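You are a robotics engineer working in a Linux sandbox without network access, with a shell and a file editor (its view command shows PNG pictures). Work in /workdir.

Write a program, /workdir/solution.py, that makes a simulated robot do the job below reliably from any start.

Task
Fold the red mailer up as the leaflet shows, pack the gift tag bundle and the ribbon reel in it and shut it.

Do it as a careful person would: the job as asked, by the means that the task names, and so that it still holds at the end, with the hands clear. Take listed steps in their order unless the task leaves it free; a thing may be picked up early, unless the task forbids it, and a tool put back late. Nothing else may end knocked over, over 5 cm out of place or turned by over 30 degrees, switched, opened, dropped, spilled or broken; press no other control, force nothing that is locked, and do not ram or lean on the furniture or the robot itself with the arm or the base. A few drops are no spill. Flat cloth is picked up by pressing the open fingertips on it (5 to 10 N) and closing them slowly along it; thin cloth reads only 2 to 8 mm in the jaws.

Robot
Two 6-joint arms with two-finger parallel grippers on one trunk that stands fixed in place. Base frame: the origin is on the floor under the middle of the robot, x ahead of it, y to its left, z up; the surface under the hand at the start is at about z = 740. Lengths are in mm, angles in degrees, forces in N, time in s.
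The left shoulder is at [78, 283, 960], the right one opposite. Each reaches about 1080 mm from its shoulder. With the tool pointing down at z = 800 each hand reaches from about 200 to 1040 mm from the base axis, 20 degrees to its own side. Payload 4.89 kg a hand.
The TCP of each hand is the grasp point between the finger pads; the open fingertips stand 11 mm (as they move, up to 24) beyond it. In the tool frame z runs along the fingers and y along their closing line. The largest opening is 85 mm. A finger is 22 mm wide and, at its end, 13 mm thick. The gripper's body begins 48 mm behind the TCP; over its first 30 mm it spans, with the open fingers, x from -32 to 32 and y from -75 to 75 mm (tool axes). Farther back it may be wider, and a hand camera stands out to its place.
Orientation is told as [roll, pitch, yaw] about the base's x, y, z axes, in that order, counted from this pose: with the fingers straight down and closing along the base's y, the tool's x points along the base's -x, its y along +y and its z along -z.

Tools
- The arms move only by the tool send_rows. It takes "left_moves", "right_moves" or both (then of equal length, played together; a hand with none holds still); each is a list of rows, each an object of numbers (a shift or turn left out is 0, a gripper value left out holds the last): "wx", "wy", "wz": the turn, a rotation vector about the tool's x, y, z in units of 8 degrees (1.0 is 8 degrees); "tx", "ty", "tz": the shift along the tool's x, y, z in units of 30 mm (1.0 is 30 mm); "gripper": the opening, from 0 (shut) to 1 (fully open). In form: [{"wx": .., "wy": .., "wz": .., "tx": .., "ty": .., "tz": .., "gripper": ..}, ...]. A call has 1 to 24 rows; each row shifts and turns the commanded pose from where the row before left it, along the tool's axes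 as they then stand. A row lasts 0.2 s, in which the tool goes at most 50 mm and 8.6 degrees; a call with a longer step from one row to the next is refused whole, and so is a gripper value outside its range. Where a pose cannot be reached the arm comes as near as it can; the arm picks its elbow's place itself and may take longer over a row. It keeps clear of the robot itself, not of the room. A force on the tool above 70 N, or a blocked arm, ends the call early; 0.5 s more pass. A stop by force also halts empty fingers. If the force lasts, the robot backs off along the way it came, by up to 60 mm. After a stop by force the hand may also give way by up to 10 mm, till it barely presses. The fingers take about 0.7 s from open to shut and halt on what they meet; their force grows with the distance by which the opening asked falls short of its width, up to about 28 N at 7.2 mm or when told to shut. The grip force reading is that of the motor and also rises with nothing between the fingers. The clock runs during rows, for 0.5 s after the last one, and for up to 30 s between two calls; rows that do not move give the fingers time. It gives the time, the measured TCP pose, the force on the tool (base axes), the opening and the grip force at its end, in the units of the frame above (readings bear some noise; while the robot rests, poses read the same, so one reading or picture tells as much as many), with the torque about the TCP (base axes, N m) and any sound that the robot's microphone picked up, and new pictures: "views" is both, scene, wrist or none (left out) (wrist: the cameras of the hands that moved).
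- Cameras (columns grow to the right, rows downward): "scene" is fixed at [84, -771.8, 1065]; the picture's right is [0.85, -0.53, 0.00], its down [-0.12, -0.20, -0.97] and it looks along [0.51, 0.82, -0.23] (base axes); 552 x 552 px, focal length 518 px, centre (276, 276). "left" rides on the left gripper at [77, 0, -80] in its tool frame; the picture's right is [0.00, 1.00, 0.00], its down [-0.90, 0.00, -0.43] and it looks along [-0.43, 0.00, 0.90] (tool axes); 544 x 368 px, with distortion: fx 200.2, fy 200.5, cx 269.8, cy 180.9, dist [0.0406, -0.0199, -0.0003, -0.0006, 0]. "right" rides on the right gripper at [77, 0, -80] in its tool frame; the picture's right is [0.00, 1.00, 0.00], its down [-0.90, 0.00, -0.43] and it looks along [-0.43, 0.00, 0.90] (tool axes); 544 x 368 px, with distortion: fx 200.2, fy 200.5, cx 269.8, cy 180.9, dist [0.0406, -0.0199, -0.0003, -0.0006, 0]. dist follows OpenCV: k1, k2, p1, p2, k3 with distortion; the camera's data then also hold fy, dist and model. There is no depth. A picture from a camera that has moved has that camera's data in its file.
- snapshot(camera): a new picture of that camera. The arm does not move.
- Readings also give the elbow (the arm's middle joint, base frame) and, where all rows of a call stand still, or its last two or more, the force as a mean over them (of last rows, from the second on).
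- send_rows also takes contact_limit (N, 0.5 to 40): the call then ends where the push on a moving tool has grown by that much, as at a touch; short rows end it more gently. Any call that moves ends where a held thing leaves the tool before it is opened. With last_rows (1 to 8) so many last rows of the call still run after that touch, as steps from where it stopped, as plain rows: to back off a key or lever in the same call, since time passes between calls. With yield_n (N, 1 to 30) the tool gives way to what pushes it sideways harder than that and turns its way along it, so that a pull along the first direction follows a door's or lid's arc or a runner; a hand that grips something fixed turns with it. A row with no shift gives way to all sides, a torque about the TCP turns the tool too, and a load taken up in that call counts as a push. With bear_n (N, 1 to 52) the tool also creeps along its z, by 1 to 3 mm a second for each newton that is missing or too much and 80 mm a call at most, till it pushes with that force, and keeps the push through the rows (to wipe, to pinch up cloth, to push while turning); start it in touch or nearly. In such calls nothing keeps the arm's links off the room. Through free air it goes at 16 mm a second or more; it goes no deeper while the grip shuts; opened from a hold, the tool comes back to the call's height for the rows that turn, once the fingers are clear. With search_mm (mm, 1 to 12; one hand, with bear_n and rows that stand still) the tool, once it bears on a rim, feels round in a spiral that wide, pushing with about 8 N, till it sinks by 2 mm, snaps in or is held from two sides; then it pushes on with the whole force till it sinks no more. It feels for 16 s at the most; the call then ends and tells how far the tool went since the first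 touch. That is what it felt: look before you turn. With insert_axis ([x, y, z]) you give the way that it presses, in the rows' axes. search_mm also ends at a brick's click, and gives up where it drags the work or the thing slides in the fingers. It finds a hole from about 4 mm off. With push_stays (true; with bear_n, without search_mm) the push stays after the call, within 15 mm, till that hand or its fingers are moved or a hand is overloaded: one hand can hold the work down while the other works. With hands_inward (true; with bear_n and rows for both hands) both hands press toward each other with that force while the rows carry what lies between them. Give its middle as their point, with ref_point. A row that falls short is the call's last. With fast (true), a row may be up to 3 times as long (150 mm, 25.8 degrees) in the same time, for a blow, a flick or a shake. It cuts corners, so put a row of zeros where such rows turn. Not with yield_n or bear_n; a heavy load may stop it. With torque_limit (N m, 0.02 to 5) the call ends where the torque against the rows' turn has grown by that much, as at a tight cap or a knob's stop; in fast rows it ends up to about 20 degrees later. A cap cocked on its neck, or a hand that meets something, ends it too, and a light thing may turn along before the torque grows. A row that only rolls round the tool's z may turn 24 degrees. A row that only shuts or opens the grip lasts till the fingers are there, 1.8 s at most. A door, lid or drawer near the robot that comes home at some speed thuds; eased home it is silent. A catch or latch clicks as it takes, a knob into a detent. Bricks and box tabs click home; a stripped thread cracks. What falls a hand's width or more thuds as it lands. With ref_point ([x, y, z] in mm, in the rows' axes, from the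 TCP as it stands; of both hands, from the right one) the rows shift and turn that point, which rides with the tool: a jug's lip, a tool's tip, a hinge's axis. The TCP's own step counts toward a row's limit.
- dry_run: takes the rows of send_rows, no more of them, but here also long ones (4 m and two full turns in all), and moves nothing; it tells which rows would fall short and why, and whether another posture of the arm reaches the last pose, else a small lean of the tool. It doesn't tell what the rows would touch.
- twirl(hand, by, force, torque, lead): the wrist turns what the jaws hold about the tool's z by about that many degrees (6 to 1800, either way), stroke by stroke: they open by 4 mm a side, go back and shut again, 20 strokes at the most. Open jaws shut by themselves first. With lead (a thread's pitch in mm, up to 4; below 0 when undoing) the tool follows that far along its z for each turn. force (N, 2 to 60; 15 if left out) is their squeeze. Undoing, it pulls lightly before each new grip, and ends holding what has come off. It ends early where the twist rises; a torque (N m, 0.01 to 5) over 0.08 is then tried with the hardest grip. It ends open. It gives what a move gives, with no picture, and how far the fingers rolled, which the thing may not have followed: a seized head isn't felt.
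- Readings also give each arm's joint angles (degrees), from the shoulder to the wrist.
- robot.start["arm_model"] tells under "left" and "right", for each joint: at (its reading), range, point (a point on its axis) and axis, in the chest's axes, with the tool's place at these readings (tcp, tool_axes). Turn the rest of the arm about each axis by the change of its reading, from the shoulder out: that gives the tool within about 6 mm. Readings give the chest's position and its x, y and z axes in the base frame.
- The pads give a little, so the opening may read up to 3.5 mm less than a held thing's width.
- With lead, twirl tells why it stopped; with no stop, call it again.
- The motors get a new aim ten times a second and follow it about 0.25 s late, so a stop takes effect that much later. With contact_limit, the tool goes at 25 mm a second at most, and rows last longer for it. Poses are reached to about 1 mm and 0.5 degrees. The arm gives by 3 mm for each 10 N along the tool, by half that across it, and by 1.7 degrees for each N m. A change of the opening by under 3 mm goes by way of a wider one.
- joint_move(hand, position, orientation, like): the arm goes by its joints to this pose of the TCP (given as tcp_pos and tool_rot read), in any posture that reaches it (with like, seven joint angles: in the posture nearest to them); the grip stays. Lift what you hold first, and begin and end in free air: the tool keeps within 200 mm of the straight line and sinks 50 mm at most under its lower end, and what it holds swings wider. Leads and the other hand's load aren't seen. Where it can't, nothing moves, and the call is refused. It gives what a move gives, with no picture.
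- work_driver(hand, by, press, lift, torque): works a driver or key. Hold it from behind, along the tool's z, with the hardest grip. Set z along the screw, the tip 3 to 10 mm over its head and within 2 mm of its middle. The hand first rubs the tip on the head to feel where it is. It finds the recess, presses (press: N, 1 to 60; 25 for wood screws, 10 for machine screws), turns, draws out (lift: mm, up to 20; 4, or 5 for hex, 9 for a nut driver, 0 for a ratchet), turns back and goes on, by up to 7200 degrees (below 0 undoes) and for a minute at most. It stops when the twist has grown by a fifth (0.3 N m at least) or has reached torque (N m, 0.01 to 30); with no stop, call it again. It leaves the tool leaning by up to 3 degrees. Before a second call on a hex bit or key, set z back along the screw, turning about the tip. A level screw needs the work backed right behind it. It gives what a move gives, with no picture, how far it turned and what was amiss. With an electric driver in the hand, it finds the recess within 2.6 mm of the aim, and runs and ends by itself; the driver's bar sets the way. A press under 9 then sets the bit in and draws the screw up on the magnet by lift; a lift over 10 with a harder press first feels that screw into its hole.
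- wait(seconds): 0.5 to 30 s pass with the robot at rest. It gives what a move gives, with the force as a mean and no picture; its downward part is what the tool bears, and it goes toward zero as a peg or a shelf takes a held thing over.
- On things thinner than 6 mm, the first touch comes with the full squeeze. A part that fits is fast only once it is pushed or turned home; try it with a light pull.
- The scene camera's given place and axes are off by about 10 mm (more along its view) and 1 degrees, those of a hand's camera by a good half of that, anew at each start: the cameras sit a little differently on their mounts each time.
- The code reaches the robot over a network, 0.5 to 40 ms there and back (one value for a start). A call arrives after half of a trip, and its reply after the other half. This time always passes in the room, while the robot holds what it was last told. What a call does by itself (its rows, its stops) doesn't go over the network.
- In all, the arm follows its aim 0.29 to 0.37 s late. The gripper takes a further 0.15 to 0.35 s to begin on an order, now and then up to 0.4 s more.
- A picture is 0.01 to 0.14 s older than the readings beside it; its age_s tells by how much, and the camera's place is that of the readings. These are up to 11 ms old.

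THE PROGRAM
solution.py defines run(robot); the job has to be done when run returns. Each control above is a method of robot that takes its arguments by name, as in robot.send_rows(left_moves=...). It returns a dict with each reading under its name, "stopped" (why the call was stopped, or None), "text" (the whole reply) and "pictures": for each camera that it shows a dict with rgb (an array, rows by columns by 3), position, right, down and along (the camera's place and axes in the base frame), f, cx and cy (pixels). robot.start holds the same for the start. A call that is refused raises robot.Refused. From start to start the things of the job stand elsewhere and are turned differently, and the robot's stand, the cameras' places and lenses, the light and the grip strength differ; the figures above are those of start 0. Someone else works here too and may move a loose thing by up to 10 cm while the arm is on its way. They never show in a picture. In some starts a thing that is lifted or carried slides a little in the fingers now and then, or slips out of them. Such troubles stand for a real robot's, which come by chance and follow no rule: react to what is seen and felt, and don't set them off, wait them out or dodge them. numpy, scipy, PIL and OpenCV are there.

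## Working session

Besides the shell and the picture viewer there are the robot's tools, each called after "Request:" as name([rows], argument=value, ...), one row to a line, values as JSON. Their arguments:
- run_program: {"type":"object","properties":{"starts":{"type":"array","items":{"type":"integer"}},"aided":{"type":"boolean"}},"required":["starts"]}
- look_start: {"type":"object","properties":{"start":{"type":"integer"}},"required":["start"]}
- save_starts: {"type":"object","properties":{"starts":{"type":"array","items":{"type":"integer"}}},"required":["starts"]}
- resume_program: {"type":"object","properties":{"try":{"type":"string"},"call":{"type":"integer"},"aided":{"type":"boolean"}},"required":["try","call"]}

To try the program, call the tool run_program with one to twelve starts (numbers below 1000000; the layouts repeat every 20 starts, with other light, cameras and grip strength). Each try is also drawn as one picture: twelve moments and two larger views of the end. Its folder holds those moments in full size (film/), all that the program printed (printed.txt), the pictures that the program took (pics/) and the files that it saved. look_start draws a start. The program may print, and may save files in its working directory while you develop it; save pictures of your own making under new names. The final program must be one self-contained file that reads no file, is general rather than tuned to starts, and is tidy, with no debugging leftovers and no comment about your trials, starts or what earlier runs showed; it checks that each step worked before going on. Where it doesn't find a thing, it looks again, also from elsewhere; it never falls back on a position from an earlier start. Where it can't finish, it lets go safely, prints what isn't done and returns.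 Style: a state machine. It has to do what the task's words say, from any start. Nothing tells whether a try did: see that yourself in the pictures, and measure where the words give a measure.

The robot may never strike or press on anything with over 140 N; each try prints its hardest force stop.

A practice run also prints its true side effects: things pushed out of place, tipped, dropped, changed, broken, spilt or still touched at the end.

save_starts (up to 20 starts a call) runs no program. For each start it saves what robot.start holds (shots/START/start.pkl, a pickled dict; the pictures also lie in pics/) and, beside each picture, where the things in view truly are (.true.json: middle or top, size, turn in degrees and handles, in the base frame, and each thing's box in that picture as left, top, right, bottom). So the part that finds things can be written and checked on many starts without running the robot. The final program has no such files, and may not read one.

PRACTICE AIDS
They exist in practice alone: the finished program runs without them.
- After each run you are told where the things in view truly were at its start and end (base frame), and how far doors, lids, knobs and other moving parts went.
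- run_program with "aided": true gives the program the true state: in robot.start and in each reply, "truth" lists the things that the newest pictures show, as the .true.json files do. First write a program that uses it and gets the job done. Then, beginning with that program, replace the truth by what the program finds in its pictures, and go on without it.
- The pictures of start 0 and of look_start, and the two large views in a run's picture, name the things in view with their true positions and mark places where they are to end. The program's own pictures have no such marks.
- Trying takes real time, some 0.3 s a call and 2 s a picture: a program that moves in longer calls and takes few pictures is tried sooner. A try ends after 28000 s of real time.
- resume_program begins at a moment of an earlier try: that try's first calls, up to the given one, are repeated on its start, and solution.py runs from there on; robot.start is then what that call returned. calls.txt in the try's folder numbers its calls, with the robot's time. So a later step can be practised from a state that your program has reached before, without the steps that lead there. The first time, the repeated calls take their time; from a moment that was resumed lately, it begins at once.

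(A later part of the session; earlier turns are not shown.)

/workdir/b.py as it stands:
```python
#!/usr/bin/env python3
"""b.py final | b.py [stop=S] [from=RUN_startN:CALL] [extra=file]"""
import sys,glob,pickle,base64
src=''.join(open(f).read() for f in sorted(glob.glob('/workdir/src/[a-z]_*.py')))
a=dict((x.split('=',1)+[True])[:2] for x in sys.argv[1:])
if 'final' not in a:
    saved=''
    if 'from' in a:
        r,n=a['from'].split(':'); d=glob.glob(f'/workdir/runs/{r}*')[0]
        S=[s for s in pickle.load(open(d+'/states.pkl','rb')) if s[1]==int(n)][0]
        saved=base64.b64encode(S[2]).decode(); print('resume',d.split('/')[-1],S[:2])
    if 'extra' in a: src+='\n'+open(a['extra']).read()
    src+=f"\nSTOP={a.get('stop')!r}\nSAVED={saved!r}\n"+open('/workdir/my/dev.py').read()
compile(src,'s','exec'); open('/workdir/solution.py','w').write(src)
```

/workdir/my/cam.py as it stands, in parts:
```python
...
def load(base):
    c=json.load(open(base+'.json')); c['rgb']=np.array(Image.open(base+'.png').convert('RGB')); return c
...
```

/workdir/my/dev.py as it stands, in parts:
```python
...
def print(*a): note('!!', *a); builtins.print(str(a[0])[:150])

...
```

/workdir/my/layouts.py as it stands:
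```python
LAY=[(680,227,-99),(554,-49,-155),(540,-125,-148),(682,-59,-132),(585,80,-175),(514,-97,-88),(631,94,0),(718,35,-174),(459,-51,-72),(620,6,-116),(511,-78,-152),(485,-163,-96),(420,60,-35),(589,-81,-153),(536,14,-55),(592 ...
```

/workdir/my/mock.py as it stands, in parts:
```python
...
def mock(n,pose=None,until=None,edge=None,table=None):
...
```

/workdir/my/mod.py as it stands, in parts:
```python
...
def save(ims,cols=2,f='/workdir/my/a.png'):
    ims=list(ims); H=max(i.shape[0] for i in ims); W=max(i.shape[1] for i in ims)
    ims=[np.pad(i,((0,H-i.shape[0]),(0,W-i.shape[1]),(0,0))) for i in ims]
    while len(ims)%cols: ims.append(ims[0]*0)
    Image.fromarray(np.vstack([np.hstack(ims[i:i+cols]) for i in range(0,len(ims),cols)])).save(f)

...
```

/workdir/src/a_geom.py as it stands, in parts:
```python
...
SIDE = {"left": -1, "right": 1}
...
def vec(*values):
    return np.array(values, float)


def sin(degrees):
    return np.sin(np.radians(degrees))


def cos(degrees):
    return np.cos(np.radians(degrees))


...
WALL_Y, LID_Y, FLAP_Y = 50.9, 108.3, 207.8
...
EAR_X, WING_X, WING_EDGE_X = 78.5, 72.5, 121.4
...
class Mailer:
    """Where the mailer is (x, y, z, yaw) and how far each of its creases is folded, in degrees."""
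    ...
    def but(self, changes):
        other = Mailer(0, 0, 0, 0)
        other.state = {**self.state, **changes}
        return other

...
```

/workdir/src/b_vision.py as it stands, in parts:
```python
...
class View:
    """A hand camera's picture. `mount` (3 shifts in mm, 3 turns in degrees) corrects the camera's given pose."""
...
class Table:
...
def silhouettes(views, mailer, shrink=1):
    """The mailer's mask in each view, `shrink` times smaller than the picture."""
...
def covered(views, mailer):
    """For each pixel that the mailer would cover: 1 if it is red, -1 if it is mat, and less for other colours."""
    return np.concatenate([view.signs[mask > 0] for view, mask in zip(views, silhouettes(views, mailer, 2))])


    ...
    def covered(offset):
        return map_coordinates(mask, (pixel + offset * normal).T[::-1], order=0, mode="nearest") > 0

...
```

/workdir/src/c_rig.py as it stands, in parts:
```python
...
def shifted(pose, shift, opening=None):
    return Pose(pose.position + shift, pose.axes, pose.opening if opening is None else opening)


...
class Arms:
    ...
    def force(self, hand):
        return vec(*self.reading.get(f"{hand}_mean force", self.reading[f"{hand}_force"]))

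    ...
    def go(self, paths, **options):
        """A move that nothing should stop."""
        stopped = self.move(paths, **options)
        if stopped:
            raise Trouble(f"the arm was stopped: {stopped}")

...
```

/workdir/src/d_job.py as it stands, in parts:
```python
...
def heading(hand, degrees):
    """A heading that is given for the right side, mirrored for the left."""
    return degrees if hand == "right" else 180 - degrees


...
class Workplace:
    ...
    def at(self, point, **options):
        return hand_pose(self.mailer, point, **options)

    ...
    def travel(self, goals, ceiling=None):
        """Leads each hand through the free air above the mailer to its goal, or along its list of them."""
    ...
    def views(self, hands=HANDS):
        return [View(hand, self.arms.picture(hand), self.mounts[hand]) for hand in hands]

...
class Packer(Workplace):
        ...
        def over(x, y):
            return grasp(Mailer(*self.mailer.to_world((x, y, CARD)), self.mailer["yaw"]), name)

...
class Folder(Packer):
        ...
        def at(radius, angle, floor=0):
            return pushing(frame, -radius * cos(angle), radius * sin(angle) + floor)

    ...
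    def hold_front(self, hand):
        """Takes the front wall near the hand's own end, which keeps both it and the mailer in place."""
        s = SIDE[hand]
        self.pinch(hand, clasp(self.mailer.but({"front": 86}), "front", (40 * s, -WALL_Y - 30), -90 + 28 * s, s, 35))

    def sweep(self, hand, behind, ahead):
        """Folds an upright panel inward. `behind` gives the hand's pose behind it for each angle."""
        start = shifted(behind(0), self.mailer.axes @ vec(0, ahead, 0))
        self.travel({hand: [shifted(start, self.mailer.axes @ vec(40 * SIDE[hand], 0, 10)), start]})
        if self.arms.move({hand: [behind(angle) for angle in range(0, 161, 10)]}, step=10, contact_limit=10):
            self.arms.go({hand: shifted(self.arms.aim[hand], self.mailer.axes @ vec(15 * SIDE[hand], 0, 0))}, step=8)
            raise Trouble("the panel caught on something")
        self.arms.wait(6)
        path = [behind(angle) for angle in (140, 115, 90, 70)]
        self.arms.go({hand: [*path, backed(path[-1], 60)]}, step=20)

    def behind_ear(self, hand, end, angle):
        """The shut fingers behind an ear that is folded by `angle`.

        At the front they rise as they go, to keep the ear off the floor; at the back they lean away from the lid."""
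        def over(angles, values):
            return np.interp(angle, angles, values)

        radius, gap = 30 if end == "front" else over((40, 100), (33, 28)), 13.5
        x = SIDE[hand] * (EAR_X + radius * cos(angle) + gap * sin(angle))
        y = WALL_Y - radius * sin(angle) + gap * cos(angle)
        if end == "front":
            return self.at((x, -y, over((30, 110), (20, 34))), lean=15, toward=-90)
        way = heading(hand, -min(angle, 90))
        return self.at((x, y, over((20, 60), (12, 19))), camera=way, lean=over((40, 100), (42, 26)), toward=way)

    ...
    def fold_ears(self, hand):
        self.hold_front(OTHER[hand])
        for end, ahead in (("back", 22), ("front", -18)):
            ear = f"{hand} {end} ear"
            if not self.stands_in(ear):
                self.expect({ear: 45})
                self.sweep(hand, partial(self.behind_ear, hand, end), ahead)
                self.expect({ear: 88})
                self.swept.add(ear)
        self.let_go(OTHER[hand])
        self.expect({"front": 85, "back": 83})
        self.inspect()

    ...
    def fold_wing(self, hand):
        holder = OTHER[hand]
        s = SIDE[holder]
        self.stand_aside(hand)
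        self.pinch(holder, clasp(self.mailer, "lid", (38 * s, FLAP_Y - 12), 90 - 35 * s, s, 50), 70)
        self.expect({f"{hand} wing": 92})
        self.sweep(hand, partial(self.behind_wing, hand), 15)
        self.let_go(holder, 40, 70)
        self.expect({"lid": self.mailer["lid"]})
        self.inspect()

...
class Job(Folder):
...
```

```bash
cd /workdir; cut -c1-260 runs/052_start78/log.txt; ls runs/052_start78/pics | grep png | tr '\n' ' '
```

```text
== fold_ears left at call 113
#114 282s travel<fe L(-156,-60,51.6)o85
      free | FW 85.6 pz 741 cz 769 az 0.0 | LFE -0.7 pz 770 cz 768 az -1.0 | LOW 0.2 pz 741 cz 741 az 0.0 | LIW 0.8 pz 741 cz 741 az 0.0 | BW 75.2 pz 741 cz 769 az 0.0 M [740.0, 742.0] 0
#116 285s travel<approach R(63,-60,77.2)o35
   locate #118 moved 2.6 share 1.00 err(-0.1,1.6,-0.1) 
#119 288s approach<pinch R(41,-50,29.7)o35
#120 290s grip<shut_on_card R(40,-53,28.8)o2 M[432, 1, 741, -89, 0]
      held | FW 86.1 pz 741 cz 769 az 0.0 | LFE -0.7 pz 770 cz 768 az -1.0 | LOW 0.1 pz 741 cz 741 az 0.0 | ROW 0.1 pz 741 cz 741 az 0.0 | LIW 0.8 pz 741 cz 741 az 0.0 | BW 75.3 pz 741 cz 769 az 0.0 M [740.0, 742.0] 0
#122 294s travel<fe L(-108,-84,19.4)o0 F(1.4,-0.0,-0.4)
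#123 296s fe L(-111,-63,19.5)o0
      a=0 | FW 86.1 pz 741 cz 769 az 0.0 | LFE 1.1 pz 770 cz 768 az -1.0 | LOW 0.1 pz 741 cz 741 az 0.0 | ROW 0.1 pz 741 cz 741 az 0.0 | LIW 0.8 pz 741 cz 741 az 0.0 | BW 75.3 pz 741 cz 769 az 0.0 M [740.0, 742.0] 0
#126 298s fe L(-113,-60,19.5)o0 LFE=7
      a=8 | FW 86.1 pz 741 cz 769 az 0.0 | LFE 7.0 pz 770 cz 768 az -1.0 | LOW 0.1 pz 741 cz 741 az 0.0 | ROW 0.1 pz 741 cz 741 az 0.0 | LIW 0.8 pz 741 cz 741 az 0.0 | BW 75.3 pz 741 cz 769 az 0.0 M [740.0, 742.0] 0
#127 300s fe L(-112,-59,20.1)o0 LFE=13
      a=16 | FW 86.1 pz 741 cz 769 az 0.0 | LFE 13.3 pz 770 cz 768 az -1.0 | LOW 0.1 pz 741 cz 741 az 0.0 | ROW 0.1 pz 741 cz 741 az 0.0 | LIW 0.8 pz 741 cz 741 az 0.0 | BW 75.3 pz 741 cz 769 az 0.0 M [740.0, 742.0] 0
#128 301s fe L(-113,-55,20.1)o0 LFE=21
      a=24 | FW 86.1 pz 741 cz 769 az 0.0 | LFE 20.8 pz 770 cz 768 az -1.0 | LOW 0.1 pz 741 cz 741 az 0.0 | ROW 0.1 pz 741 cz 741 az 0.0 | LIW 0.8 pz 741 cz 741 az 0.0 | BW 75.3 pz 741 cz 769 az 0.0 M [740.0, 742.0] 0
#131 303s fe L(-113,-50,19.9)o0 F(0.1,-2.5,-0.3) LFE=28
      a=32 | FW 86.2 pz 741 cz 769 az 0.0 | LFE 28.1 pz 770 cz 768 az -1.0 | LOW 0.1 pz 741 cz 741 az 0.0 | ROW 0.1 pz 741 cz 741 az 0.0 | LIW 0.7 pz 741 cz 741 az 0.0 | BW 75.3 pz 741 cz 769 az 0.0 M [740.0, 742.0] 0
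#132 305s fe L(-113,-50,21.2)o0 F(-1.5,-4.6,-1.2) M[435, -1, 741, -91, 0]
      a=40 | FW 86.1 pz 741 cz 769 az 0.01 | LFE 29.3 pz 771 cz 769 az -1.0 | LOW 0.1 pz 742 cz 742 az 0.0 | ROW 0.3 pz 741 cz 741 az 0.0 | LIW 0.7 pz 742 cz 742 az 0.0 | BW 75.3 pz 741 cz 769 az -0.01 M [740.0, 743.0] 0
#133 306s fe L(-112,-52,22.2)o0 F(-4.3,-6.5,-1.8) M[437, -3, 742, -93, 1]
      a=48 | FW 86.4 pz 742 cz 770 az 0.01 | LFE 29.3 pz 772 cz 771 az -1.0 | LOW 0.1 pz 743 cz 743 az 0.0 | ROW 0.7 pz 741 cz 741 az 0.0 | LIW 0.7 pz 744 cz 744 az 0.0 | BW 75.3 pz 742 cz 770 az -0.01 M [740.0, 744.0] 1
#136 308s fe L(-112,-50,23.4)o0 F(-8.0,-6.5,-2.6) front=87 M[437, -5, 743, -94, 1]
      a=56 | FW 87.4 pz 743 cz 771 az 0.02 | LFE 28.6 pz 773 cz 772 az -1.0 | LOW 0.1 pz 744 cz 745 az 0.0 | ROW 1.1 pz 741 cz 741 az 0.0 | LIW 0.7 pz 745 cz 746 az 0.0 | BW 75.4 pz 743 cz 770 az -0.02 M [740.0, 745.0] 1
#137 310s fe L(-111,-52,23.9)o0 F(-10.6,-6.9,-2.4) M[438, -7, 743, -96, 1]
      a=64 | FW 88.1 pz 743 cz 771 az 0.02 | LFE 28.0 pz 773 cz 772 az -1.0 | LOW 0.1 pz 744 cz 745 az 0.0 | ROW 1.2 pz 741 cz 741 az 0.0 | LIW 0.7 pz 746 cz 746 az 0.0 | BW 75.4 pz 743 cz 770 az -0.02 M [740.0, 745.0] 1
TRUE RW=25 RBE=91 back=75 LFE=28 front=88 RO=1 RFE=95
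142_right.png 144_left.png 146_left.png 147_right.png 150_left.png 154_left.png 155_right.png 159_left.png 160_right.png 164_left.png 165_right.png 169_left.png 170_right.png 171_scene.png 
```

```bash
cd /workdir; python3 - <<'E'
exec(open('my/mod.py').read())
d='runs/052_start78/pics/'
ims=[cv2.resize(np.array(Image.open(d+f).convert('RGB')),None,fx=1.25,fy=1.25,interpolation=cv2.INTER_CUBIC)[:460] for f in ('144_left.png','159_left.png','169_left.png','170_right.png')]
save(ims,2)
E
```

```text
(no output)
```

View /workdir/my/a.png

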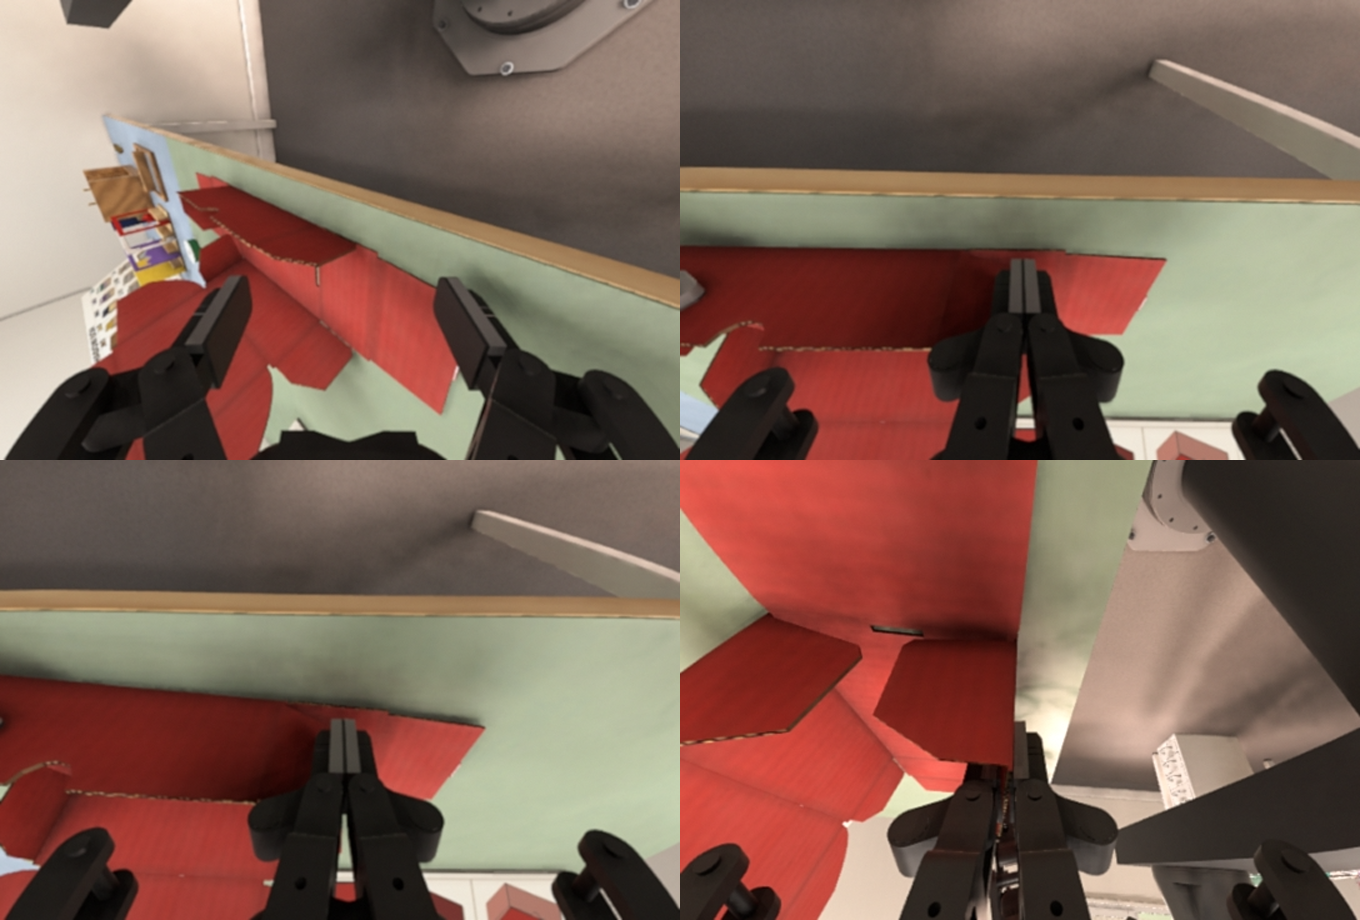

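```bash
cd /workdir; cat > my/x2.py <<'E'
def HOOK(p):
    Job.stands_in = lambda self, ear: self.mailer[ear] > 65
    def fe(self, hand):
        arms = self.arms
        def b(angle):
            radius, gap = R_, 13.5
            x = SIDE[hand] * (EAR_X + radius * cos(angle) + gap * sin(angle))
            y = WALL_Y - radius * sin(angle) + gap * cos(angle)
            return self.at((x, -y, Z_), lean=LEAN_, toward=heading(hand, WAY_))
        self.hold_front('right')
        start = shifted(b(0), self.mailer.axes @ vec(0, -18, 0))
        self.travel({hand: [shifted(start, self.mailer.axes @ vec(40 * SIDE[hand], 0, 10)), start]})
        self.views()
        for a in range(0, 161, 10):
            arms.go({hand: b(a)}, step=4, hold=2)
            if np.linalg.norm(arms.force(hand)) > 12: break
        self.views(); p.snapshot(camera='scene')
        raise Halt
    Job.fold_ears = fe
    def rec(self): raise Halt
    Job.recover = rec
R_, Z_, LEAN_, WAY_ = 30, 31, 15, -90
E
./b.py from=047_start78:113 extra=my/x2.py
```

```text
resume 047_start78 ('fold_ears left', 113)
```

Request:
resume_program(try="047_start78", call=113, aided=true)

```text
start 78: the program ran to its end; ended at 315 s after 29 calls; force stops 0; side effects: gift mailer front is still touched; gift mailer left front ear is still touched; picture: runs/053_start78/film.png
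truly, at the start (base frame, mm): red mailer middle [515.0, 26.0, 741.0], turned -136.0 degrees; gift tag bundle middle [422.0, 458.0, 748.0], turned -63.0 degrees; red mailer inside top [518.0, 23.0, 742.0], turned -136.0 degrees; ribbon reel middle [567.0, -308.0, 749.0], turned 93.0 degrees; red mailer tuck flap middle [678.0, -141.0, 741.0], turned to -0.0 degrees (shut 90.0, open 0.0); red mailer right lid wing middle [559.0, -154.0, 741.0], turned to 0.0 degrees (shut 90.0, open 0.0); red mailer lid middle [625.0, -87.0, 741.0], turned to -0.0 degrees (shut 90.0, open 0.0); red mailer right back ear middle [497.0, -100.0, 741.0], turned to 0.0 degrees (shut 90.0, open 0.0); red mailer back wall middle [571.0, -31.0, 741.0], turned to -0.0 degrees (shut 90.0, open 0.0); red mailer left lid wing middle [693.0, -23.0, 741.0], turned to 0.0 degrees (shut 90.0, open 0.0); red mailer left front ear middle [533.0, 152.0, 741.0], turned to -0.0 degrees (shut 90.0, open 0.0); red mailer left inner wall middle [637.0, 145.0, 741.0], turned to -0.0 degrees (shut 90.0, open 0.0); mountain card middle [656.0, -540.0, 796.0], turned -90.0 degrees; snow card middle [608.0, -540.0, 796.0], turned -90.0 degrees; backing card middle [704.0, -540.0, 796.0], turned -90.0 degrees; mailer leaflet middle [824.0, 229.0, 873.0], turned -90.0 degrees
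truly, at the end (base frame, mm): red mailer middle [430.0, 2.0, 741.0], turned -89.0 degrees; gift tag bundle middle [422.0, 458.0, 748.0], turned -63.0 degrees; ribbon reel middle [567.0, -308.0, 749.0], turned 93.0 degrees; red mailer left front ear middle [381.0, 57.0, 768.0], turned to 165.6 degrees (shut 90.0, open 0.0); red mailer right front ear middle [401.0, -75.0, 769.0], turned to 95.3 degrees (shut 90.0, open 0.0); red mailer front wall middle [377.0, 0.0, 769.0], turned to 86.0 degrees (shut 90.0, open 0.0); red mailer left outer wall middle [427.0, 111.0, 741.0], turned to 0.2 degrees (shut 90.0, open 0.0); red mailer right outer wall middle [432.0, -108.0, 741.0], turned to 0.0 degrees (shut 90.0, open 0.0); red mailer right back ear middle [468.0, -75.0, 773.0], turned to 91.1 degrees (shut 90.0, open 0.0); red mailer left wall top middle [426.0, 142.0, 741.0], turned to -0.8 degrees (shut 90.0, open 0.0); red mailer left back ear middle [485.0, 104.0, 767.0], turned to -0.9 degrees (shut 90.0, open 0.0); red mailer back wall middle [488.0, 3.0, 769.0], turned to 75.4 degrees (shut 90.0, open 0.0); red mailer right wall top middle [433.0, -139.0, 741.0], turned to 0.1 degrees (shut 90.0, open 0.0); red mailer left lid wing middle [505.0, 97.0, 846.0], turned to 0.3 degrees (shut 90.0, open 0.0); red mailer left inner wall middle [426.0, 172.0, 741.0], turned to 0.7 degrees (shut 90.0, open 0.0); red mailer lid middle [507.0, 3.0, 845.0], turned to 0.8 degrees (shut 90.0, open 0.0)
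truly, parts that move: red mailer tuck flap turns from 90 (shut) to 0 (open) degrees: -0 at the start, -0 to 0.3 on the way, 0.3 at the end; red mailer right lid wing turns from 90 (shut) to 0 (open) degrees: 0 at the start, 0 to 24.9 on the way, 24.9 at the end; red mailer lid turns from 90 (shut) to 0 (open) degrees: -0 at the start, -0 to 1 on the way, 0.8 at the end; red mailer right back ear turns from 90 (shut) to 0 (open) degrees: 0 at the start, 0 to 91.2 on the way, 91.1 at the end; red mailer back wall turns from 90 (shut) to 0 (open) degrees: -0 at the start, -0 to 75.4 on the way, 75.4 at the end; red mailer left lid wing turns from 90 (shut) to 0 (open) degrees: 0 at the start, 0 to 0.3 on the way, 0.3 at the end; red mailer left front ear turns from 90 (shut) to 0 (open) degrees: -0 at the start, -0.7 to 165.7 on the way, 165.6 at the end; red mailer left inner wall turns from 90 (shut) to 0 (open) degrees: -0 at the start, -0 to 0.8 on the way, 0.7 at the end
```

```bash
cd /workdir; cut -c1-200 runs/053_start78/log.txt; ls runs/053_start78/pics | grep png | tr '\n' ' '
```

```text
== fold_ears left at call 113
#114 280s travel<approach R(64,-55,72.7)o35
   locate #116 moved 2.6 share 1.00 err(0.1,1.5,0.1) 
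#117 282s approach<pinch R(43,-51,33.0)o35
#118 284s grip<shut_on_card R(43,-53,32.0)o2 M[430, 1, 741, -89, 0]
#119 289s travel<fe L(-106,-83,28.3)o0
#120 290s travel<fe L(-106,-82,28.3)o0
#123 292s fe L(-109,-64,29.4)o0
#124 294s fe L(-111,-60,29.3)o0 LFE=10
#125 295s fe L(-111,-56,29.6)o0 LFE=20
#126 296s fe L(-112,-50,29.7)o0 LFE=32
#127 298s fe L(-112,-48,30.0)o0 F(-2.0,-2.9,1.1) LFE=37 M[432, 0, 741, -90, 0]
#128 299s fe L(-109,-41,30.4)o0 F(-0.7,-1.5,2.5) LFE=50
#129 301s fe L(-105,-32,30.2)o0 LFE=65 M[430, 1, 741, -89, 0]
#130 302s fe L(-102,-28,29.3)o0 LFE=73
#131 304s fe L(-97,-25,29.1)o0 LFE=82
#132 305s fe L(-93,-21,29.3)o0 LFE=92
#133 306s fe L(-88,-19,29.5)o0 LFE=102
#134 308s fe L(-81,-18,29.5)o0 LFE=120
#135 309s fe L(-75,-19,29.6)o0 LFE=131
#136 311s fe L(-70,-20,28.5)o0 LFE=141
#137 312s fe L(-64,-21,28.4)o0 LFE=149
#138 313s fe L(-59,-25,30.6)o0 LFE=158
#139 315s fe L(-55,-29,30.4)o0 LFE=166
TRUE RW=25 RBE=91 back=75 LFE=166 front=86 RFE=95
142_right.png 144_left.png 145_right.png 150_left.png 151_right.png 171_left.png 172_right.png 173_scene.png 
```

```bash
cd /workdir; sed -i 's/^R_, Z_, LEAN_, WAY_ = .*/R_, Z_, LEAN_, WAY_ = 33, 31, 26, -45/' my/x2.py; ./b.py from=047_start78:113 extra=my/x2.py
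```

```text
resume 047_start78 ('fold_ears left', 113)
```

Request:
resume_program(try="047_start78", call=113, aided=true)

```text
start 78: the program ran to its end; ended at 289 s after 6 calls; force stops 0; side effects: gift mailer front is still touched; picture: runs/054_start78/film.png
truly, at the start (base frame, mm): red mailer middle [515.0, 26.0, 741.0], turned -136.0 degrees; gift tag bundle middle [422.0, 458.0, 748.0], turned -63.0 degrees; red mailer inside top [518.0, 23.0, 742.0], turned -136.0 degrees; ribbon reel middle [567.0, -308.0, 749.0], turned 93.0 degrees; red mailer tuck flap middle [678.0, -141.0, 741.0], turned to -0.0 degrees (shut 90.0, open 0.0); red mailer right lid wing middle [559.0, -154.0, 741.0], turned to 0.0 degrees (shut 90.0, open 0.0); red mailer lid middle [625.0, -87.0, 741.0], turned to -0.0 degrees (shut 90.0, open 0.0); red mailer right back ear middle [497.0, -100.0, 741.0], turned to 0.0 degrees (shut 90.0, open 0.0); red mailer back wall middle [571.0, -31.0, 741.0], turned to -0.0 degrees (shut 90.0, open 0.0); red mailer left lid wing middle [693.0, -23.0, 741.0], turned to 0.0 degrees (shut 90.0, open 0.0); red mailer left front ear middle [533.0, 152.0, 741.0], turned to -0.0 degrees (shut 90.0, open 0.0); red mailer left inner wall middle [637.0, 145.0, 741.0], turned to -0.0 degrees (shut 90.0, open 0.0); mountain card middle [656.0, -540.0, 796.0], turned -90.0 degrees; snow card middle [608.0, -540.0, 796.0], turned -90.0 degrees; backing card middle [704.0, -540.0, 796.0], turned -90.0 degrees; mailer leaflet middle [824.0, 229.0, 873.0], turned -90.0 degrees
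truly, at the end (base frame, mm): red mailer middle [430.0, 1.0, 741.0], turned -89.0 degrees; gift tag bundle middle [422.0, 458.0, 748.0], turned -63.0 degrees; red mailer inside top [434.0, 2.0, 742.0], turned -89.0 degrees; ribbon reel middle [567.0, -308.0, 749.0], turned 93.0 degrees; red mailer right front ear middle [400.0, -75.0, 769.0], turned to 95.4 degrees (shut 90.0, open 0.0); red mailer front wall middle [377.0, 0.0, 769.0], turned to 85.9 degrees (shut 90.0, open 0.0); red mailer right outer wall middle [432.0, -108.0, 741.0], turned to 0.0 degrees (shut 90.0, open 0.0); red mailer right back ear middle [468.0, -76.0, 773.0], turned to 91.1 degrees (shut 90.0, open 0.0); red mailer left front ear middle [375.0, 101.0, 768.0], turned to -0.7 degrees (shut 90.0, open 0.0); red mailer right wall top middle [432.0, -139.0, 741.0], turned to 0.1 degrees (shut 90.0, open 0.0); red mailer back wall middle [488.0, 3.0, 769.0], turned to 75.2 degrees (shut 90.0, open 0.0); red mailer right inner wall middle [433.0, -169.0, 741.0], turned to 0.0 degrees (shut 90.0, open 0.0); red mailer right lid wing middle [501.0, -89.0, 848.0], turned to 24.9 degrees (shut 90.0, open 0.0); red mailer left inner wall middle [427.0, 172.0, 741.0], turned to 0.8 degrees (shut 90.0, open 0.0); red mailer left wall top middle [427.0, 142.0, 741.0], turned to -0.8 degrees (shut 90.0, open 0.0); red mailer left outer wall middle [428.0, 111.0, 741.0], turned to 0.2 degrees (shut 90.0, open 0.0)
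truly, parts that move: red mailer tuck flap turns from 90 (shut) to 0 (open) degrees: -0 at the start, -0 to 0.3 on the way, 0.3 at the end; red mailer right lid wing turns from 90 (shut) to 0 (open) degrees: 0 at the start, 0 to 24.9 on the way, 24.9 at the end; red mailer lid turns from 90 (shut) to 0 (open) degrees: -0 at the start, -0 to 1 on the way, 0.9 at the end; red mailer right back ear turns from 90 (shut) to 0 (open) degrees: 0 at the start, 0 to 91.2 on the way, 91.1 at the end; red mailer back wall turns from 90 (shut) to 0 (open) degrees: -0 at the start, -0 to 75.2 on the way, 75.2 at the end; red mailer left lid wing turns from 90 (shut) to 0 (open) degrees: 0 at the start, 0 to 0.3 on the way, 0.3 at the end; red mailer left front ear turns from 90 (shut) to 0 (open) degrees: -0 at the start, -0.7 to -0 on the way, -0.7 at the end; red mailer left inner wall turns from 90 (shut) to 0 (open) degrees: -0 at the start, -0 to 0.8 on the way, 0.8 at the end
fold_ears left: the arm was stopped: left hand out of reach, approached as far as the arm can: row 21 (row 21: the arm would meet the robot's body; sh
```

```bash
cd /workdir; cut -c1-200 runs/054_start78/log.txt
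```

```text
== fold_ears left at call 113
#114 280s travel<approach R(64,-55,72.6)o35
   locate #116 moved 2.6 share 1.00 err(0.1,1.5,0.1) 
#117 282s approach<pinch R(43,-51,33.3)o35
#118 284s grip<shut_on_card R(43,-53,32.3)o2 M[430, 1, 741, -89, 0]
#119 289s travel<fe L(-150,-83,87.4)o0 [left hand out of reach, approached as far as the arm can: row 21 (row 21: the arm would meet the robot's body; short by 9.0 mm and 0.0 degre]
!! fold_ears left: the arm was stopped: left hand out of reach, approached as far as the arm can: row 21 (row 21: the arm would meet the robot's body; short by 9.0 mm and 0.0 degrees)
== recover at call 119
TRUE RW=25 RBE=91 back=75 front=86 RFE=95
```

```bash
cd /workdir; sed -i 's/^R_, Z_, LEAN_, WAY_ = .*/R_, Z_, LEAN_, WAY_ = 33, 31, 19, -15/; s/vec(40 \* SIDE\[hand\], 0, 10)/vec(0, 0, 10)/' my/x2.py; ./b.py from=047_start78:113 extra=my/x2.py
```

```text
resume 047_start78 ('fold_ears left', 113)
```

Request:
resume_program(try="047_start78", call=113, aided=true)

```text
start 78: the program ran to its end; ended at 315 s after 29 calls; force stops 0; side effects: gift mailer front is still touched; gift mailer left front ear is still touched; picture: runs/055_start78/film.png
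truly, at the start (base frame, mm): red mailer middle [515.0, 26.0, 741.0], turned -136.0 degrees; gift tag bundle middle [422.0, 458.0, 748.0], turned -63.0 degrees; red mailer inside top [518.0, 23.0, 742.0], turned -136.0 degrees; ribbon reel middle [567.0, -308.0, 749.0], turned 93.0 degrees; red mailer tuck flap middle [678.0, -141.0, 741.0], turned to -0.0 degrees (shut 90.0, open 0.0); red mailer right lid wing middle [559.0, -154.0, 741.0], turned to 0.0 degrees (shut 90.0, open 0.0); red mailer lid middle [625.0, -87.0, 741.0], turned to -0.0 degrees (shut 90.0, open 0.0); red mailer right back ear middle [497.0, -100.0, 741.0], turned to 0.0 degrees (shut 90.0, open 0.0); red mailer back wall middle [571.0, -31.0, 741.0], turned to -0.0 degrees (shut 90.0, open 0.0); red mailer left lid wing middle [693.0, -23.0, 741.0], turned to 0.0 degrees (shut 90.0, open 0.0); red mailer left front ear middle [533.0, 152.0, 741.0], turned to -0.0 degrees (shut 90.0, open 0.0); red mailer left inner wall middle [637.0, 145.0, 741.0], turned to -0.0 degrees (shut 90.0, open 0.0); mountain card middle [656.0, -540.0, 796.0], turned -90.0 degrees; snow card middle [608.0, -540.0, 796.0], turned -90.0 degrees; backing card middle [704.0, -540.0, 796.0], turned -90.0 degrees; mailer leaflet middle [824.0, 229.0, 873.0], turned -90.0 degrees
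truly, at the end (base frame, mm): red mailer middle [429.0, 2.0, 741.0], turned -89.0 degrees; gift tag bundle middle [422.0, 458.0, 748.0], turned -63.0 degrees; red mailer inside top [433.0, 2.0, 742.0], turned -89.0 degrees; ribbon reel middle [567.0, -308.0, 749.0], turned 93.0 degrees; red mailer left front ear middle [383.0, 59.0, 768.0], turned to 158.3 degrees (shut 90.0, open 0.0); red mailer right front ear middle [400.0, -75.0, 769.0], turned to 95.3 degrees (shut 90.0, open 0.0); red mailer front wall middle [376.0, 1.0, 769.0], turned to 86.0 degrees (shut 90.0, open 0.0); red mailer left outer wall middle [427.0, 111.0, 741.0], turned to 0.2 degrees (shut 90.0, open 0.0); red mailer right outer wall middle [431.0, -108.0, 741.0], turned to 0.1 degrees (shut 90.0, open 0.0); red mailer right back ear middle [467.0, -75.0, 773.0], turned to 91.1 degrees (shut 90.0, open 0.0); red mailer left back ear middle [485.0, 104.0, 767.0], turned to -0.9 degrees (shut 90.0, open 0.0); red mailer left wall top middle [426.0, 142.0, 741.0], turned to -0.8 degrees (shut 90.0, open 0.0); red mailer back wall middle [487.0, 3.0, 769.0], turned to 75.3 degrees (shut 90.0, open 0.0); red mailer right wall top middle [432.0, -139.0, 741.0], turned to 0.1 degrees (shut 90.0, open 0.0); red mailer left lid wing middle [505.0, 97.0, 846.0], turned to 0.3 degrees (shut 90.0, open 0.0); red mailer left inner wall middle [426.0, 172.0, 741.0], turned to 0.7 degrees (shut 90.0, open 0.0)
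truly, parts that move: red mailer tuck flap turns from 90 (shut) to 0 (open) degrees: -0 at the start, -0 to 0.3 on the way, 0.3 at the end; red mailer right lid wing turns from 90 (shut) to 0 (open) degrees: 0 at the start, 0 to 24.9 on the way, 24.9 at the end; red mailer lid turns from 90 (shut) to 0 (open) degrees: -0 at the start, -0 to 1 on the way, 0.9 at the end; red mailer right back ear turns from 90 (shut) to 0 (open) degrees: 0 at the start, 0 to 91.2 on the way, 91.1 at the end; red mailer back wall turns from 90 (shut) to 0 (open) degrees: -0 at the start, -0 to 75.3 on the way, 75.3 at the end; red mailer left lid wing turns from 90 (shut) to 0 (open) degrees: 0 at the start, 0 to 0.3 on the way, 0.3 at the end; red mailer left front ear turns from 90 (shut) to 0 (open) degrees: -0 at the start, -0.7 to 158.3 on the way, 158.3 at the end; red mailer left inner wall turns from 90 (shut) to 0 (open) degrees: -0 at the start, -0 to 0.8 on the way, 0.7 at the end
```

```bash
cd /workdir; cut -c1-200 runs/055_start78/log.txt
```

```text
== fold_ears left at call 113
#114 280s travel<approach R(63,-55,72.8)o35
   locate #116 moved 2.6 share 1.00 err(0.1,1.4,0.0) 
#117 282s approach<pinch R(43,-52,33.3)o35
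#118 284s grip<shut_on_card R(43,-53,31.4)o2
#119 289s travel<fe L(-109,-82,28.8)o0
#120 290s travel<fe L(-109,-82,28.8)o0
#123 292s fe L(-111,-63,28.2)o0 LFE=4
#124 294s fe L(-114,-59,28.1)o0 LFE=12 M[430, 1, 741, -89, 0]
#125 295s fe L(-114,-53,28.9)o0 LFE=23
#126 296s fe L(-114,-47,28.9)o0 LFE=33
#127 298s fe L(-113,-41,28.5)o0 LFE=43
#128 299s fe L(-110,-35,28.4)o0 LFE=54
#129 301s fe L(-107,-29,28.8)o0 LFE=63
#130 302s fe L(-102,-24,29.0)o0 LFE=71
#131 303s fe L(-97,-21,27.5)o0 LFE=79
#132 305s fe L(-92,-17,28.6)o0 LFE=87
#133 306s fe L(-87,-16,28.7)o0 LFE=95
#134 308s fe L(-80,-14,28.5)o0 LFE=108
#135 309s fe L(-73,-15,28.3)o0 LFE=120
#136 310s fe L(-67,-16,28.5)o0 LFE=130
#137 312s fe L(-62,-18,27.6)o0 LFE=139
#138 313s fe L(-56,-22,28.8)o0 LFE=149
#139 315s fe L(-51,-27,29.0)o0 LFE=158
TRUE RW=25 RBE=91 back=75 LFE=158 front=86 RFE=95
```

```bash
cd /workdir; python3 - <<'E'
p='/workdir/src/d_job.py'; s=open(p).read()
def rep(a,b):
    global s
    assert s.count(a)==1,(a,s.count(a)); s=s.replace(a,b)
rep('''    def sweep(self, hand, behind, ahead):
        """Folds an upright panel inward. `behind` gives the hand's pose behind it for each angle."""
        start = shifted(behind(0), self.mailer.axes @ vec(0, ahead, 0))
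        self.travel({hand: [shifted(start, self.mailer.axes @ vec(40 * SIDE[hand], 0, 10)), start]})
''','''    def sweep(self, hand, behind, aside, ahead):
        """Folds an upright panel inward. `behind` gives the hand's pose behind it for each angle."""
        start = shifted(behind(0), self.mailer.axes @ vec(0, ahead, 0))
        self.travel({hand: [shifted(start, self.mailer.axes @ vec(aside * SIDE[hand], 0, 10)), start]})
''')
rep('''        """The shut fingers behind an ear that is folded by `angle`.

        At the front they rise as they go, to keep the ear off the floor; at the back they lean away from the lid."""''',
'''        """The shut fingers behind an ear that is folded by `angle`, leaning so that only their tips touch it."""''')
rep('radius, gap = 30 if end == "front"','radius, gap = 33 if end == "front"')
rep('''self.at((x, -y, over((30, 110), (20, 34))), lean=15, toward=-90)''','''self.at((x, -y, 31), lean=19, toward=heading(hand, -15))''')
rep('''for end, ahead in (("back", 22), ("front", -18)):''','''for end, aside, ahead in (("back", 40, 22), ("front", 0, -18)):''')
rep('''partial(self.behind_ear, hand, end), ahead)''','''partial(self.behind_ear, hand, end), aside, ahead)''')
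rep('''partial(self.behind_wing, hand), 15)''','''partial(self.behind_wing, hand), 40, 15)''')
open(p,'w').write(s)
E
cat > my/t9.py <<'E'
exec(open('/workdir/my/mod.py').read()); exec(open('my/mock.py').read())
for n in map(int,sys.argv[1:]): mock(n)
E
python3 my/t9.py 5 8 7 2>&1 | cut -c1-900; ./b.py from=047_start65:380
```

```text
Traceback (most recent call last):
  File "/workdir/my/t9.py", line 2, in <module>
    for n in map(int,sys.argv[1:]): mock(n)
                                    ~~~~^^^
  File "<string>", line 63, in mock
  File "src", line 1429, in next_state
  File "src", line 1429, in <genexpr>
  File "src", line 1220, in stands_in
AttributeError: 'MJob' object has no attribute 'swept'. Did you mean: 'step'?
resume 047_start65 ('tuck_flap', 380)
```

Request:
resume_program(try="047_start65", call=380, aided=true)

```text
start 65: the program ran to its end; ended at 884 s after 18 calls; force stops 1, the hardest at 70 N; side effects: gift mailer on the floor; gm tags on the floor; gm reel on the floor; picture: runs/056_start65/film.png
truly, at the start (base frame, mm): red mailer middle [516.0, -96.0, 741.0], turned -88.0 degrees; gift tag bundle middle [454.0, 215.0, 748.0], turned -24.0 degrees; red mailer inside top [520.0, -96.0, 742.0], turned -88.0 degrees; ribbon reel middle [391.0, -355.0, 749.0], turned 78.0 degrees; red mailer left lid wing middle [671.0, 4.0, 742.0], turned to -0.0 degrees (shut 90.0, open 0.0); red mailer left back ear middle [590.0, 7.0, 742.0], turned to -0.0 degrees (shut 90.0, open 0.0); red mailer left inner wall middle [509.0, 74.0, 741.0], turned to 0.3 degrees (shut 90.0, open 0.0); red mailer left wall top middle [510.0, 44.0, 741.0], turned to 0.2 degrees (shut 90.0, open 0.0); red mailer left outer wall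 middle [511.0, 13.0, 742.0], turned to -0.7 degrees (shut 90.0, open 0.0); red mailer lid middle [674.0, -90.0, 742.0], turned to 0.7 degrees (shut 90.0, open 0.0); red mailer back wall middle [595.0, -93.0, 741.0], turned to -0.1 degrees (shut 90.0, open 0.0); red mailer tuck flap middle [749.0, -87.0, 744.0], turned to 1.9 degrees (shut 90.0, open 0.0); red mailer left front ear middle [434.0, 1.0, 742.0], turned to -0.0 degrees (shut 90.0, open 0.0); mailer leaflet middle [849.0, -128.0, 873.0], turned -82.0 degrees; red mailer right inner wall middle [523.0, -267.0, 741.0], turned to 0.0 degrees (shut 90.0, open 0.0); red mailer right lid wing middle [679.0, -183.0, 741.0], turned to -0.0 degrees (shut 90.0, open 0.0)
truly, at the end (base frame, mm): red mailer middle [369.0, 320.0, 66.0], turned 5.0 degrees; gift tag bundle middle [298.0, 289.0, 8.0], turned 55.0 degrees
truly, parts that move: red mailer left lid wing turns from 90 (shut) to 0 (open) degrees: -0 at the start, -0 to 147.6 on the way, 86.1 at the end; red mailer left back ear turns from 90 (shut) to 0 (open) degrees: -0 at the start, -14.4 to 145.5 on the way, 81.6 at the end; red mailer left inner wall turns from 90 (shut) to 0 (open) degrees: 0.3 at the start, 0.2 to 1.3 on the way, 0.2 at the end; red mailer left wall top turns from 90 (shut) to 0 (open) degrees: 0.2 at the start, -1.1 to 1 on the way, 0.1 at the end; red mailer left outer wall turns from 90 (shut) to 0 (open) degrees: -0.7 at the start, -0.7 to 1.2 on the way, -0 at the end; red mailer lid turns from 90 (shut) to 0 (open) degrees: 0.7 at the start, 0 to 78.7 on the way, 39.8 at the end; red mailer back wall turns from 90 (shut) to 0 (open) degrees: -0.1 at the start, -0.1 to 105.5 on the way, 91.3 at the end; red mailer tuck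 flap turns from 90 (shut) to 0 (open) degrees: 1.9 at the start, 0 to 73.4 on the way, 37.1 at the end
The mailer is packed and shut.
```

```bash
cd /workdir; cut -c1-200 runs/056_start65/log.txt
```

```text
== tuck_flap at call 380
#381 823s travel<tuck_flap R(-8,37,162.6)o24 lid=4
#382 829s tuck_flap R(-7,32,97.0)o24 F(-1.0,0.5,2.2) lid=32 front=82
#383 832s tuck_flap R(-6,27,65.4)o24 F(-0.7,-0.1,2.4) lid=79 front=90
#384 834s tuck_flap R(3,4,73.7)o24 lid=71
#385 836s travel<press_lid R(-58,157,44.6)o24 lid=41 M[283, 0, 739, -114, 8]
#386 839s press_lid<tuck_flap R(-48,138,46.8)o24
#387 842s press_lid<tuck_flap R(-17,57,110.6)o36 front=83 REEL[282, -43, 749, -174, 8]
#388 845s press_lid<tuck_flap R(-17,62,62.7)o36 M[278, 0, 739, -111, 7] BUN[286, 24, 749, -25, 7] REEL[279, -44, 749, -171, 7]
#389 846s feel<press_lid R(-18,64,55.2)o36 M[276, -1, 738, -111, 8] BUN[284, 24, 749, -24, 8]
#390 867s wait<press_lid L(-129,53,12.9)o55 R(-18,64,55.2)o36
#391 870s press_lid<tuck_flap R(-18,64,110.7)o36
#392 875s wait<press_lid L(-129,53,12.9)o55 R(-18,64,110.6)o36
#393 877s ease_off<travel L(-128,55,24.8)o55 front=70 M[277, 0, 734, -110, 21] BUN[282, 24, 746, -25, 21] REEL[276, -44, 745, -170, 21]
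#394 880s travel<inspect L(71,-203,130.1)o86 R(-40,-441,131.9)o85 [heard: thud, thud, thud] M[369, 320, 66, 5, 96] BUN[298, 289, 8, 55, 180] REEL[349, 215, 9, -22, 180]
   locate #396 moved 230.0 share 1.00 err(-189.6,-177.6,-110.4) front:85/70 lid:90/40 flap:90/37 LFE:82/78 LO:90/-0 LT:90/0 LI:90/0 RBE:97/90 RW:92/98
#397 883s withdraw L(77,-195,244.6)o86 F(0.4,0.9,-1.5)
#398 884s withdraw R(-49,-448,243.9)o85
!! The mailer is packed and shut.
TRUE LW=86 LBE=82 lid=40 back=91 flap=37 LFE=78 RI=92 RW=98 front=70 RO=90 RFE=89 RT=87 RBE=90
```

```bash
cd /workdir; cat > my/t10.py <<'E'
exec(open('/workdir/my/mod.py').read())
import pickle
M=lambda s: s and Mailer(0,0,0,0).but(s)
for d in sys.argv[1:]:
  for dd in sorted(glob.glob('/workdir/runs/'+d+'*')):
    R=[]
    for e in pickle.load(open(dd+'/log.pkl','rb')):
        V=[View(h,p,e['mounts'][h]) for h,p in e['views']]; m=M(e['after']); c=covered(V,m)
        out=sum(((v.signs==1)&(cv2.dilate(k,np.ones((5,5),np.uint8))==0)&(cv2.dilate(k,np.ones((41,41),np.uint8))>0)).sum() for v,k in zip(V,silhouettes(V,m,2)))
        R.append((e['n'],(c==1).sum(),round((c==1).mean(),2) if len(c) else 0,round(out/max(1,(c==1).sum()),3)))
    print(dd[-11:],'least count',[tuple(map(float,r)) for r in sorted(R,key=lambda r:r[1])[:2]],'least frac',[tuple(map(float,r)) for r in sorted(R,key=lambda r:r[2])[:2]],'last',tuple(map(float,R[-1])))
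E
python3 my/t10.py 042_start7 047 056
```

```text
042_start70 least count [(219.0, 3237.0, 0.95, 0.0), (317.0, 4667.0, 0.85, 0.002)] least frac [(222.0, 18036.0, 0.67, 0.0), (181.0, 12064.0, 0.7, 0.0)] last (355.0, 5189.0, 0.86, 0.001)
042_start71 least count [(300.0, 5632.0, 0.9, 0.0), (282.0, 5654.0, 0.9, 0.0)] least frac [(197.0, 13907.0, 0.76, 0.0), (89.0, 18956.0, 0.8, 0.0)] last (318.0, 5781.0, 0.91, 0.0)
042_start72 least count [(226.0, 2337.0, 0.95, 0.0), (346.0, 5181.0, 0.86, 0.0)] least frac [(229.0, 19535.0, 0.67, 0.0), (187.0, 13569.0, 0.74, 0.0)] last (387.0, 5446.0, 0.85, 0.013)
042_start73 least count [(237.0, 2834.0, 0.94, 0.0), (280.0, 4867.0, 0.87, 0.018)] least frac [(240.0, 18133.0, 0.64, 0.0), (198.0, 12804.0, 0.71, 0.0)] last (322.0, 4936.0, 0.87, 0.018)
042_start74 least count [(246.0, 2868.0, 0.95, 0.0), (272.0, 5003.0, 0.85, 0.019)] least frac [(169.0, 11950.0, 0.69, 0.003), (249.0, 19459.0, 0.69, 0.0)] last (328.0, 5076.0, 0.86, 0.019)
042_start75 least count [(256.0, 3281.0, 0.95, 0.026), (310.0, 4702.0, 0.84, 0.0)] least frac [(259.0, 17145.0, 0.66, 0.005), (217.0, 11606.0, 0.71, 0.0)] last (338.0, 4704.0, 0.84, 0.0)
042_start76 least count [(219.0, 2878.0, 0.94, 0.0), (281.0, 5378.0, 0.85, 0.017)] least frac [(222.0, 19316.0, 0.72, 0.0), (180.0, 13029.0, 0.75, 0.0)] last (307.0, 10532.0, 0.84, 0.0)
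042_start77 least count [(220.0, 2866.0, 0.94, 0.0), (274.0, 4985.0, 0.84, 0.013)] least frac [(181.0, 12467.0, 0.69, 0.003), (223.0, 20531.0, 0.69, 0.0)] last (302.0, 4985.0, 0.84, 0.013)
042_start78 least count [(225.0, 3221.0, 0.95, 0.0), (251.0, 5108.0, 0.84, 0.056)] least frac [(228.0, 21539.0, 0.71, 0.0), (185.0, 12861.0, 0.74, 0.0)] last (323.0, 8949.0, 0.8, 0.0)
042_start79 least count [(222.0, 3322.0, 0.95, 0.009), (262.0, 5125.0, 0.86, 0.012)] least frac [(225.0, 21115.0, 0.7, 0.001), (184.0, 13439.0, 0.73, 0.0)] last (304.0, 5178.0, 0.86, 0.013)
047_start60 least count [(266.0, 2620.0, 0.95, 0.0), (290.0, 2838.0, 0.91, 0.0)] least frac [(293.0, 10980.0, 0.55, 0.0), (337.0, 6868.0, 0.64, 0.02)] last (368.0, 4741.0, 0.76, 0.0)
047_start65 least count [(318.0, 2475.0, 0.89, 0.0), (294.0, 2688.0, 0.94, 0.0)] least frac [(321.0, 10187.0, 0.57, 0.0), (297.0, 18089.0, 0.64, 0.0)] last (395.0, 4793.0, 0.75, 0.0)
047_start71 least count [(258.0, 2544.0, 0.91, 0.0), (233.0, 2762.0, 0.94, 0.0)] least frac [(261.0, 10624.0, 0.56, 0.0), (304.0, 7169.0, 0.66, 0.0)] last (335.0, 5109.0, 0.77, 0.0)
047_start78 least count [(219.0, 2484.0, 0.4, 0.856), (177.0, 6619.0, 0.9, 0.04)] least frac [(219.0, 2484.0, 0.4, 0.856), (309.0, 7958.0, 0.64, 0.409)] last (392.0, 8418.0, 0.69, 0.371)
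056_start65 least count [(396.0, 0.0, 0.0, 0.0)] least frac [(396.0, 0.0, 0.0, 0.0)] last (396.0, 0.0, 0.0, 0.0)
```

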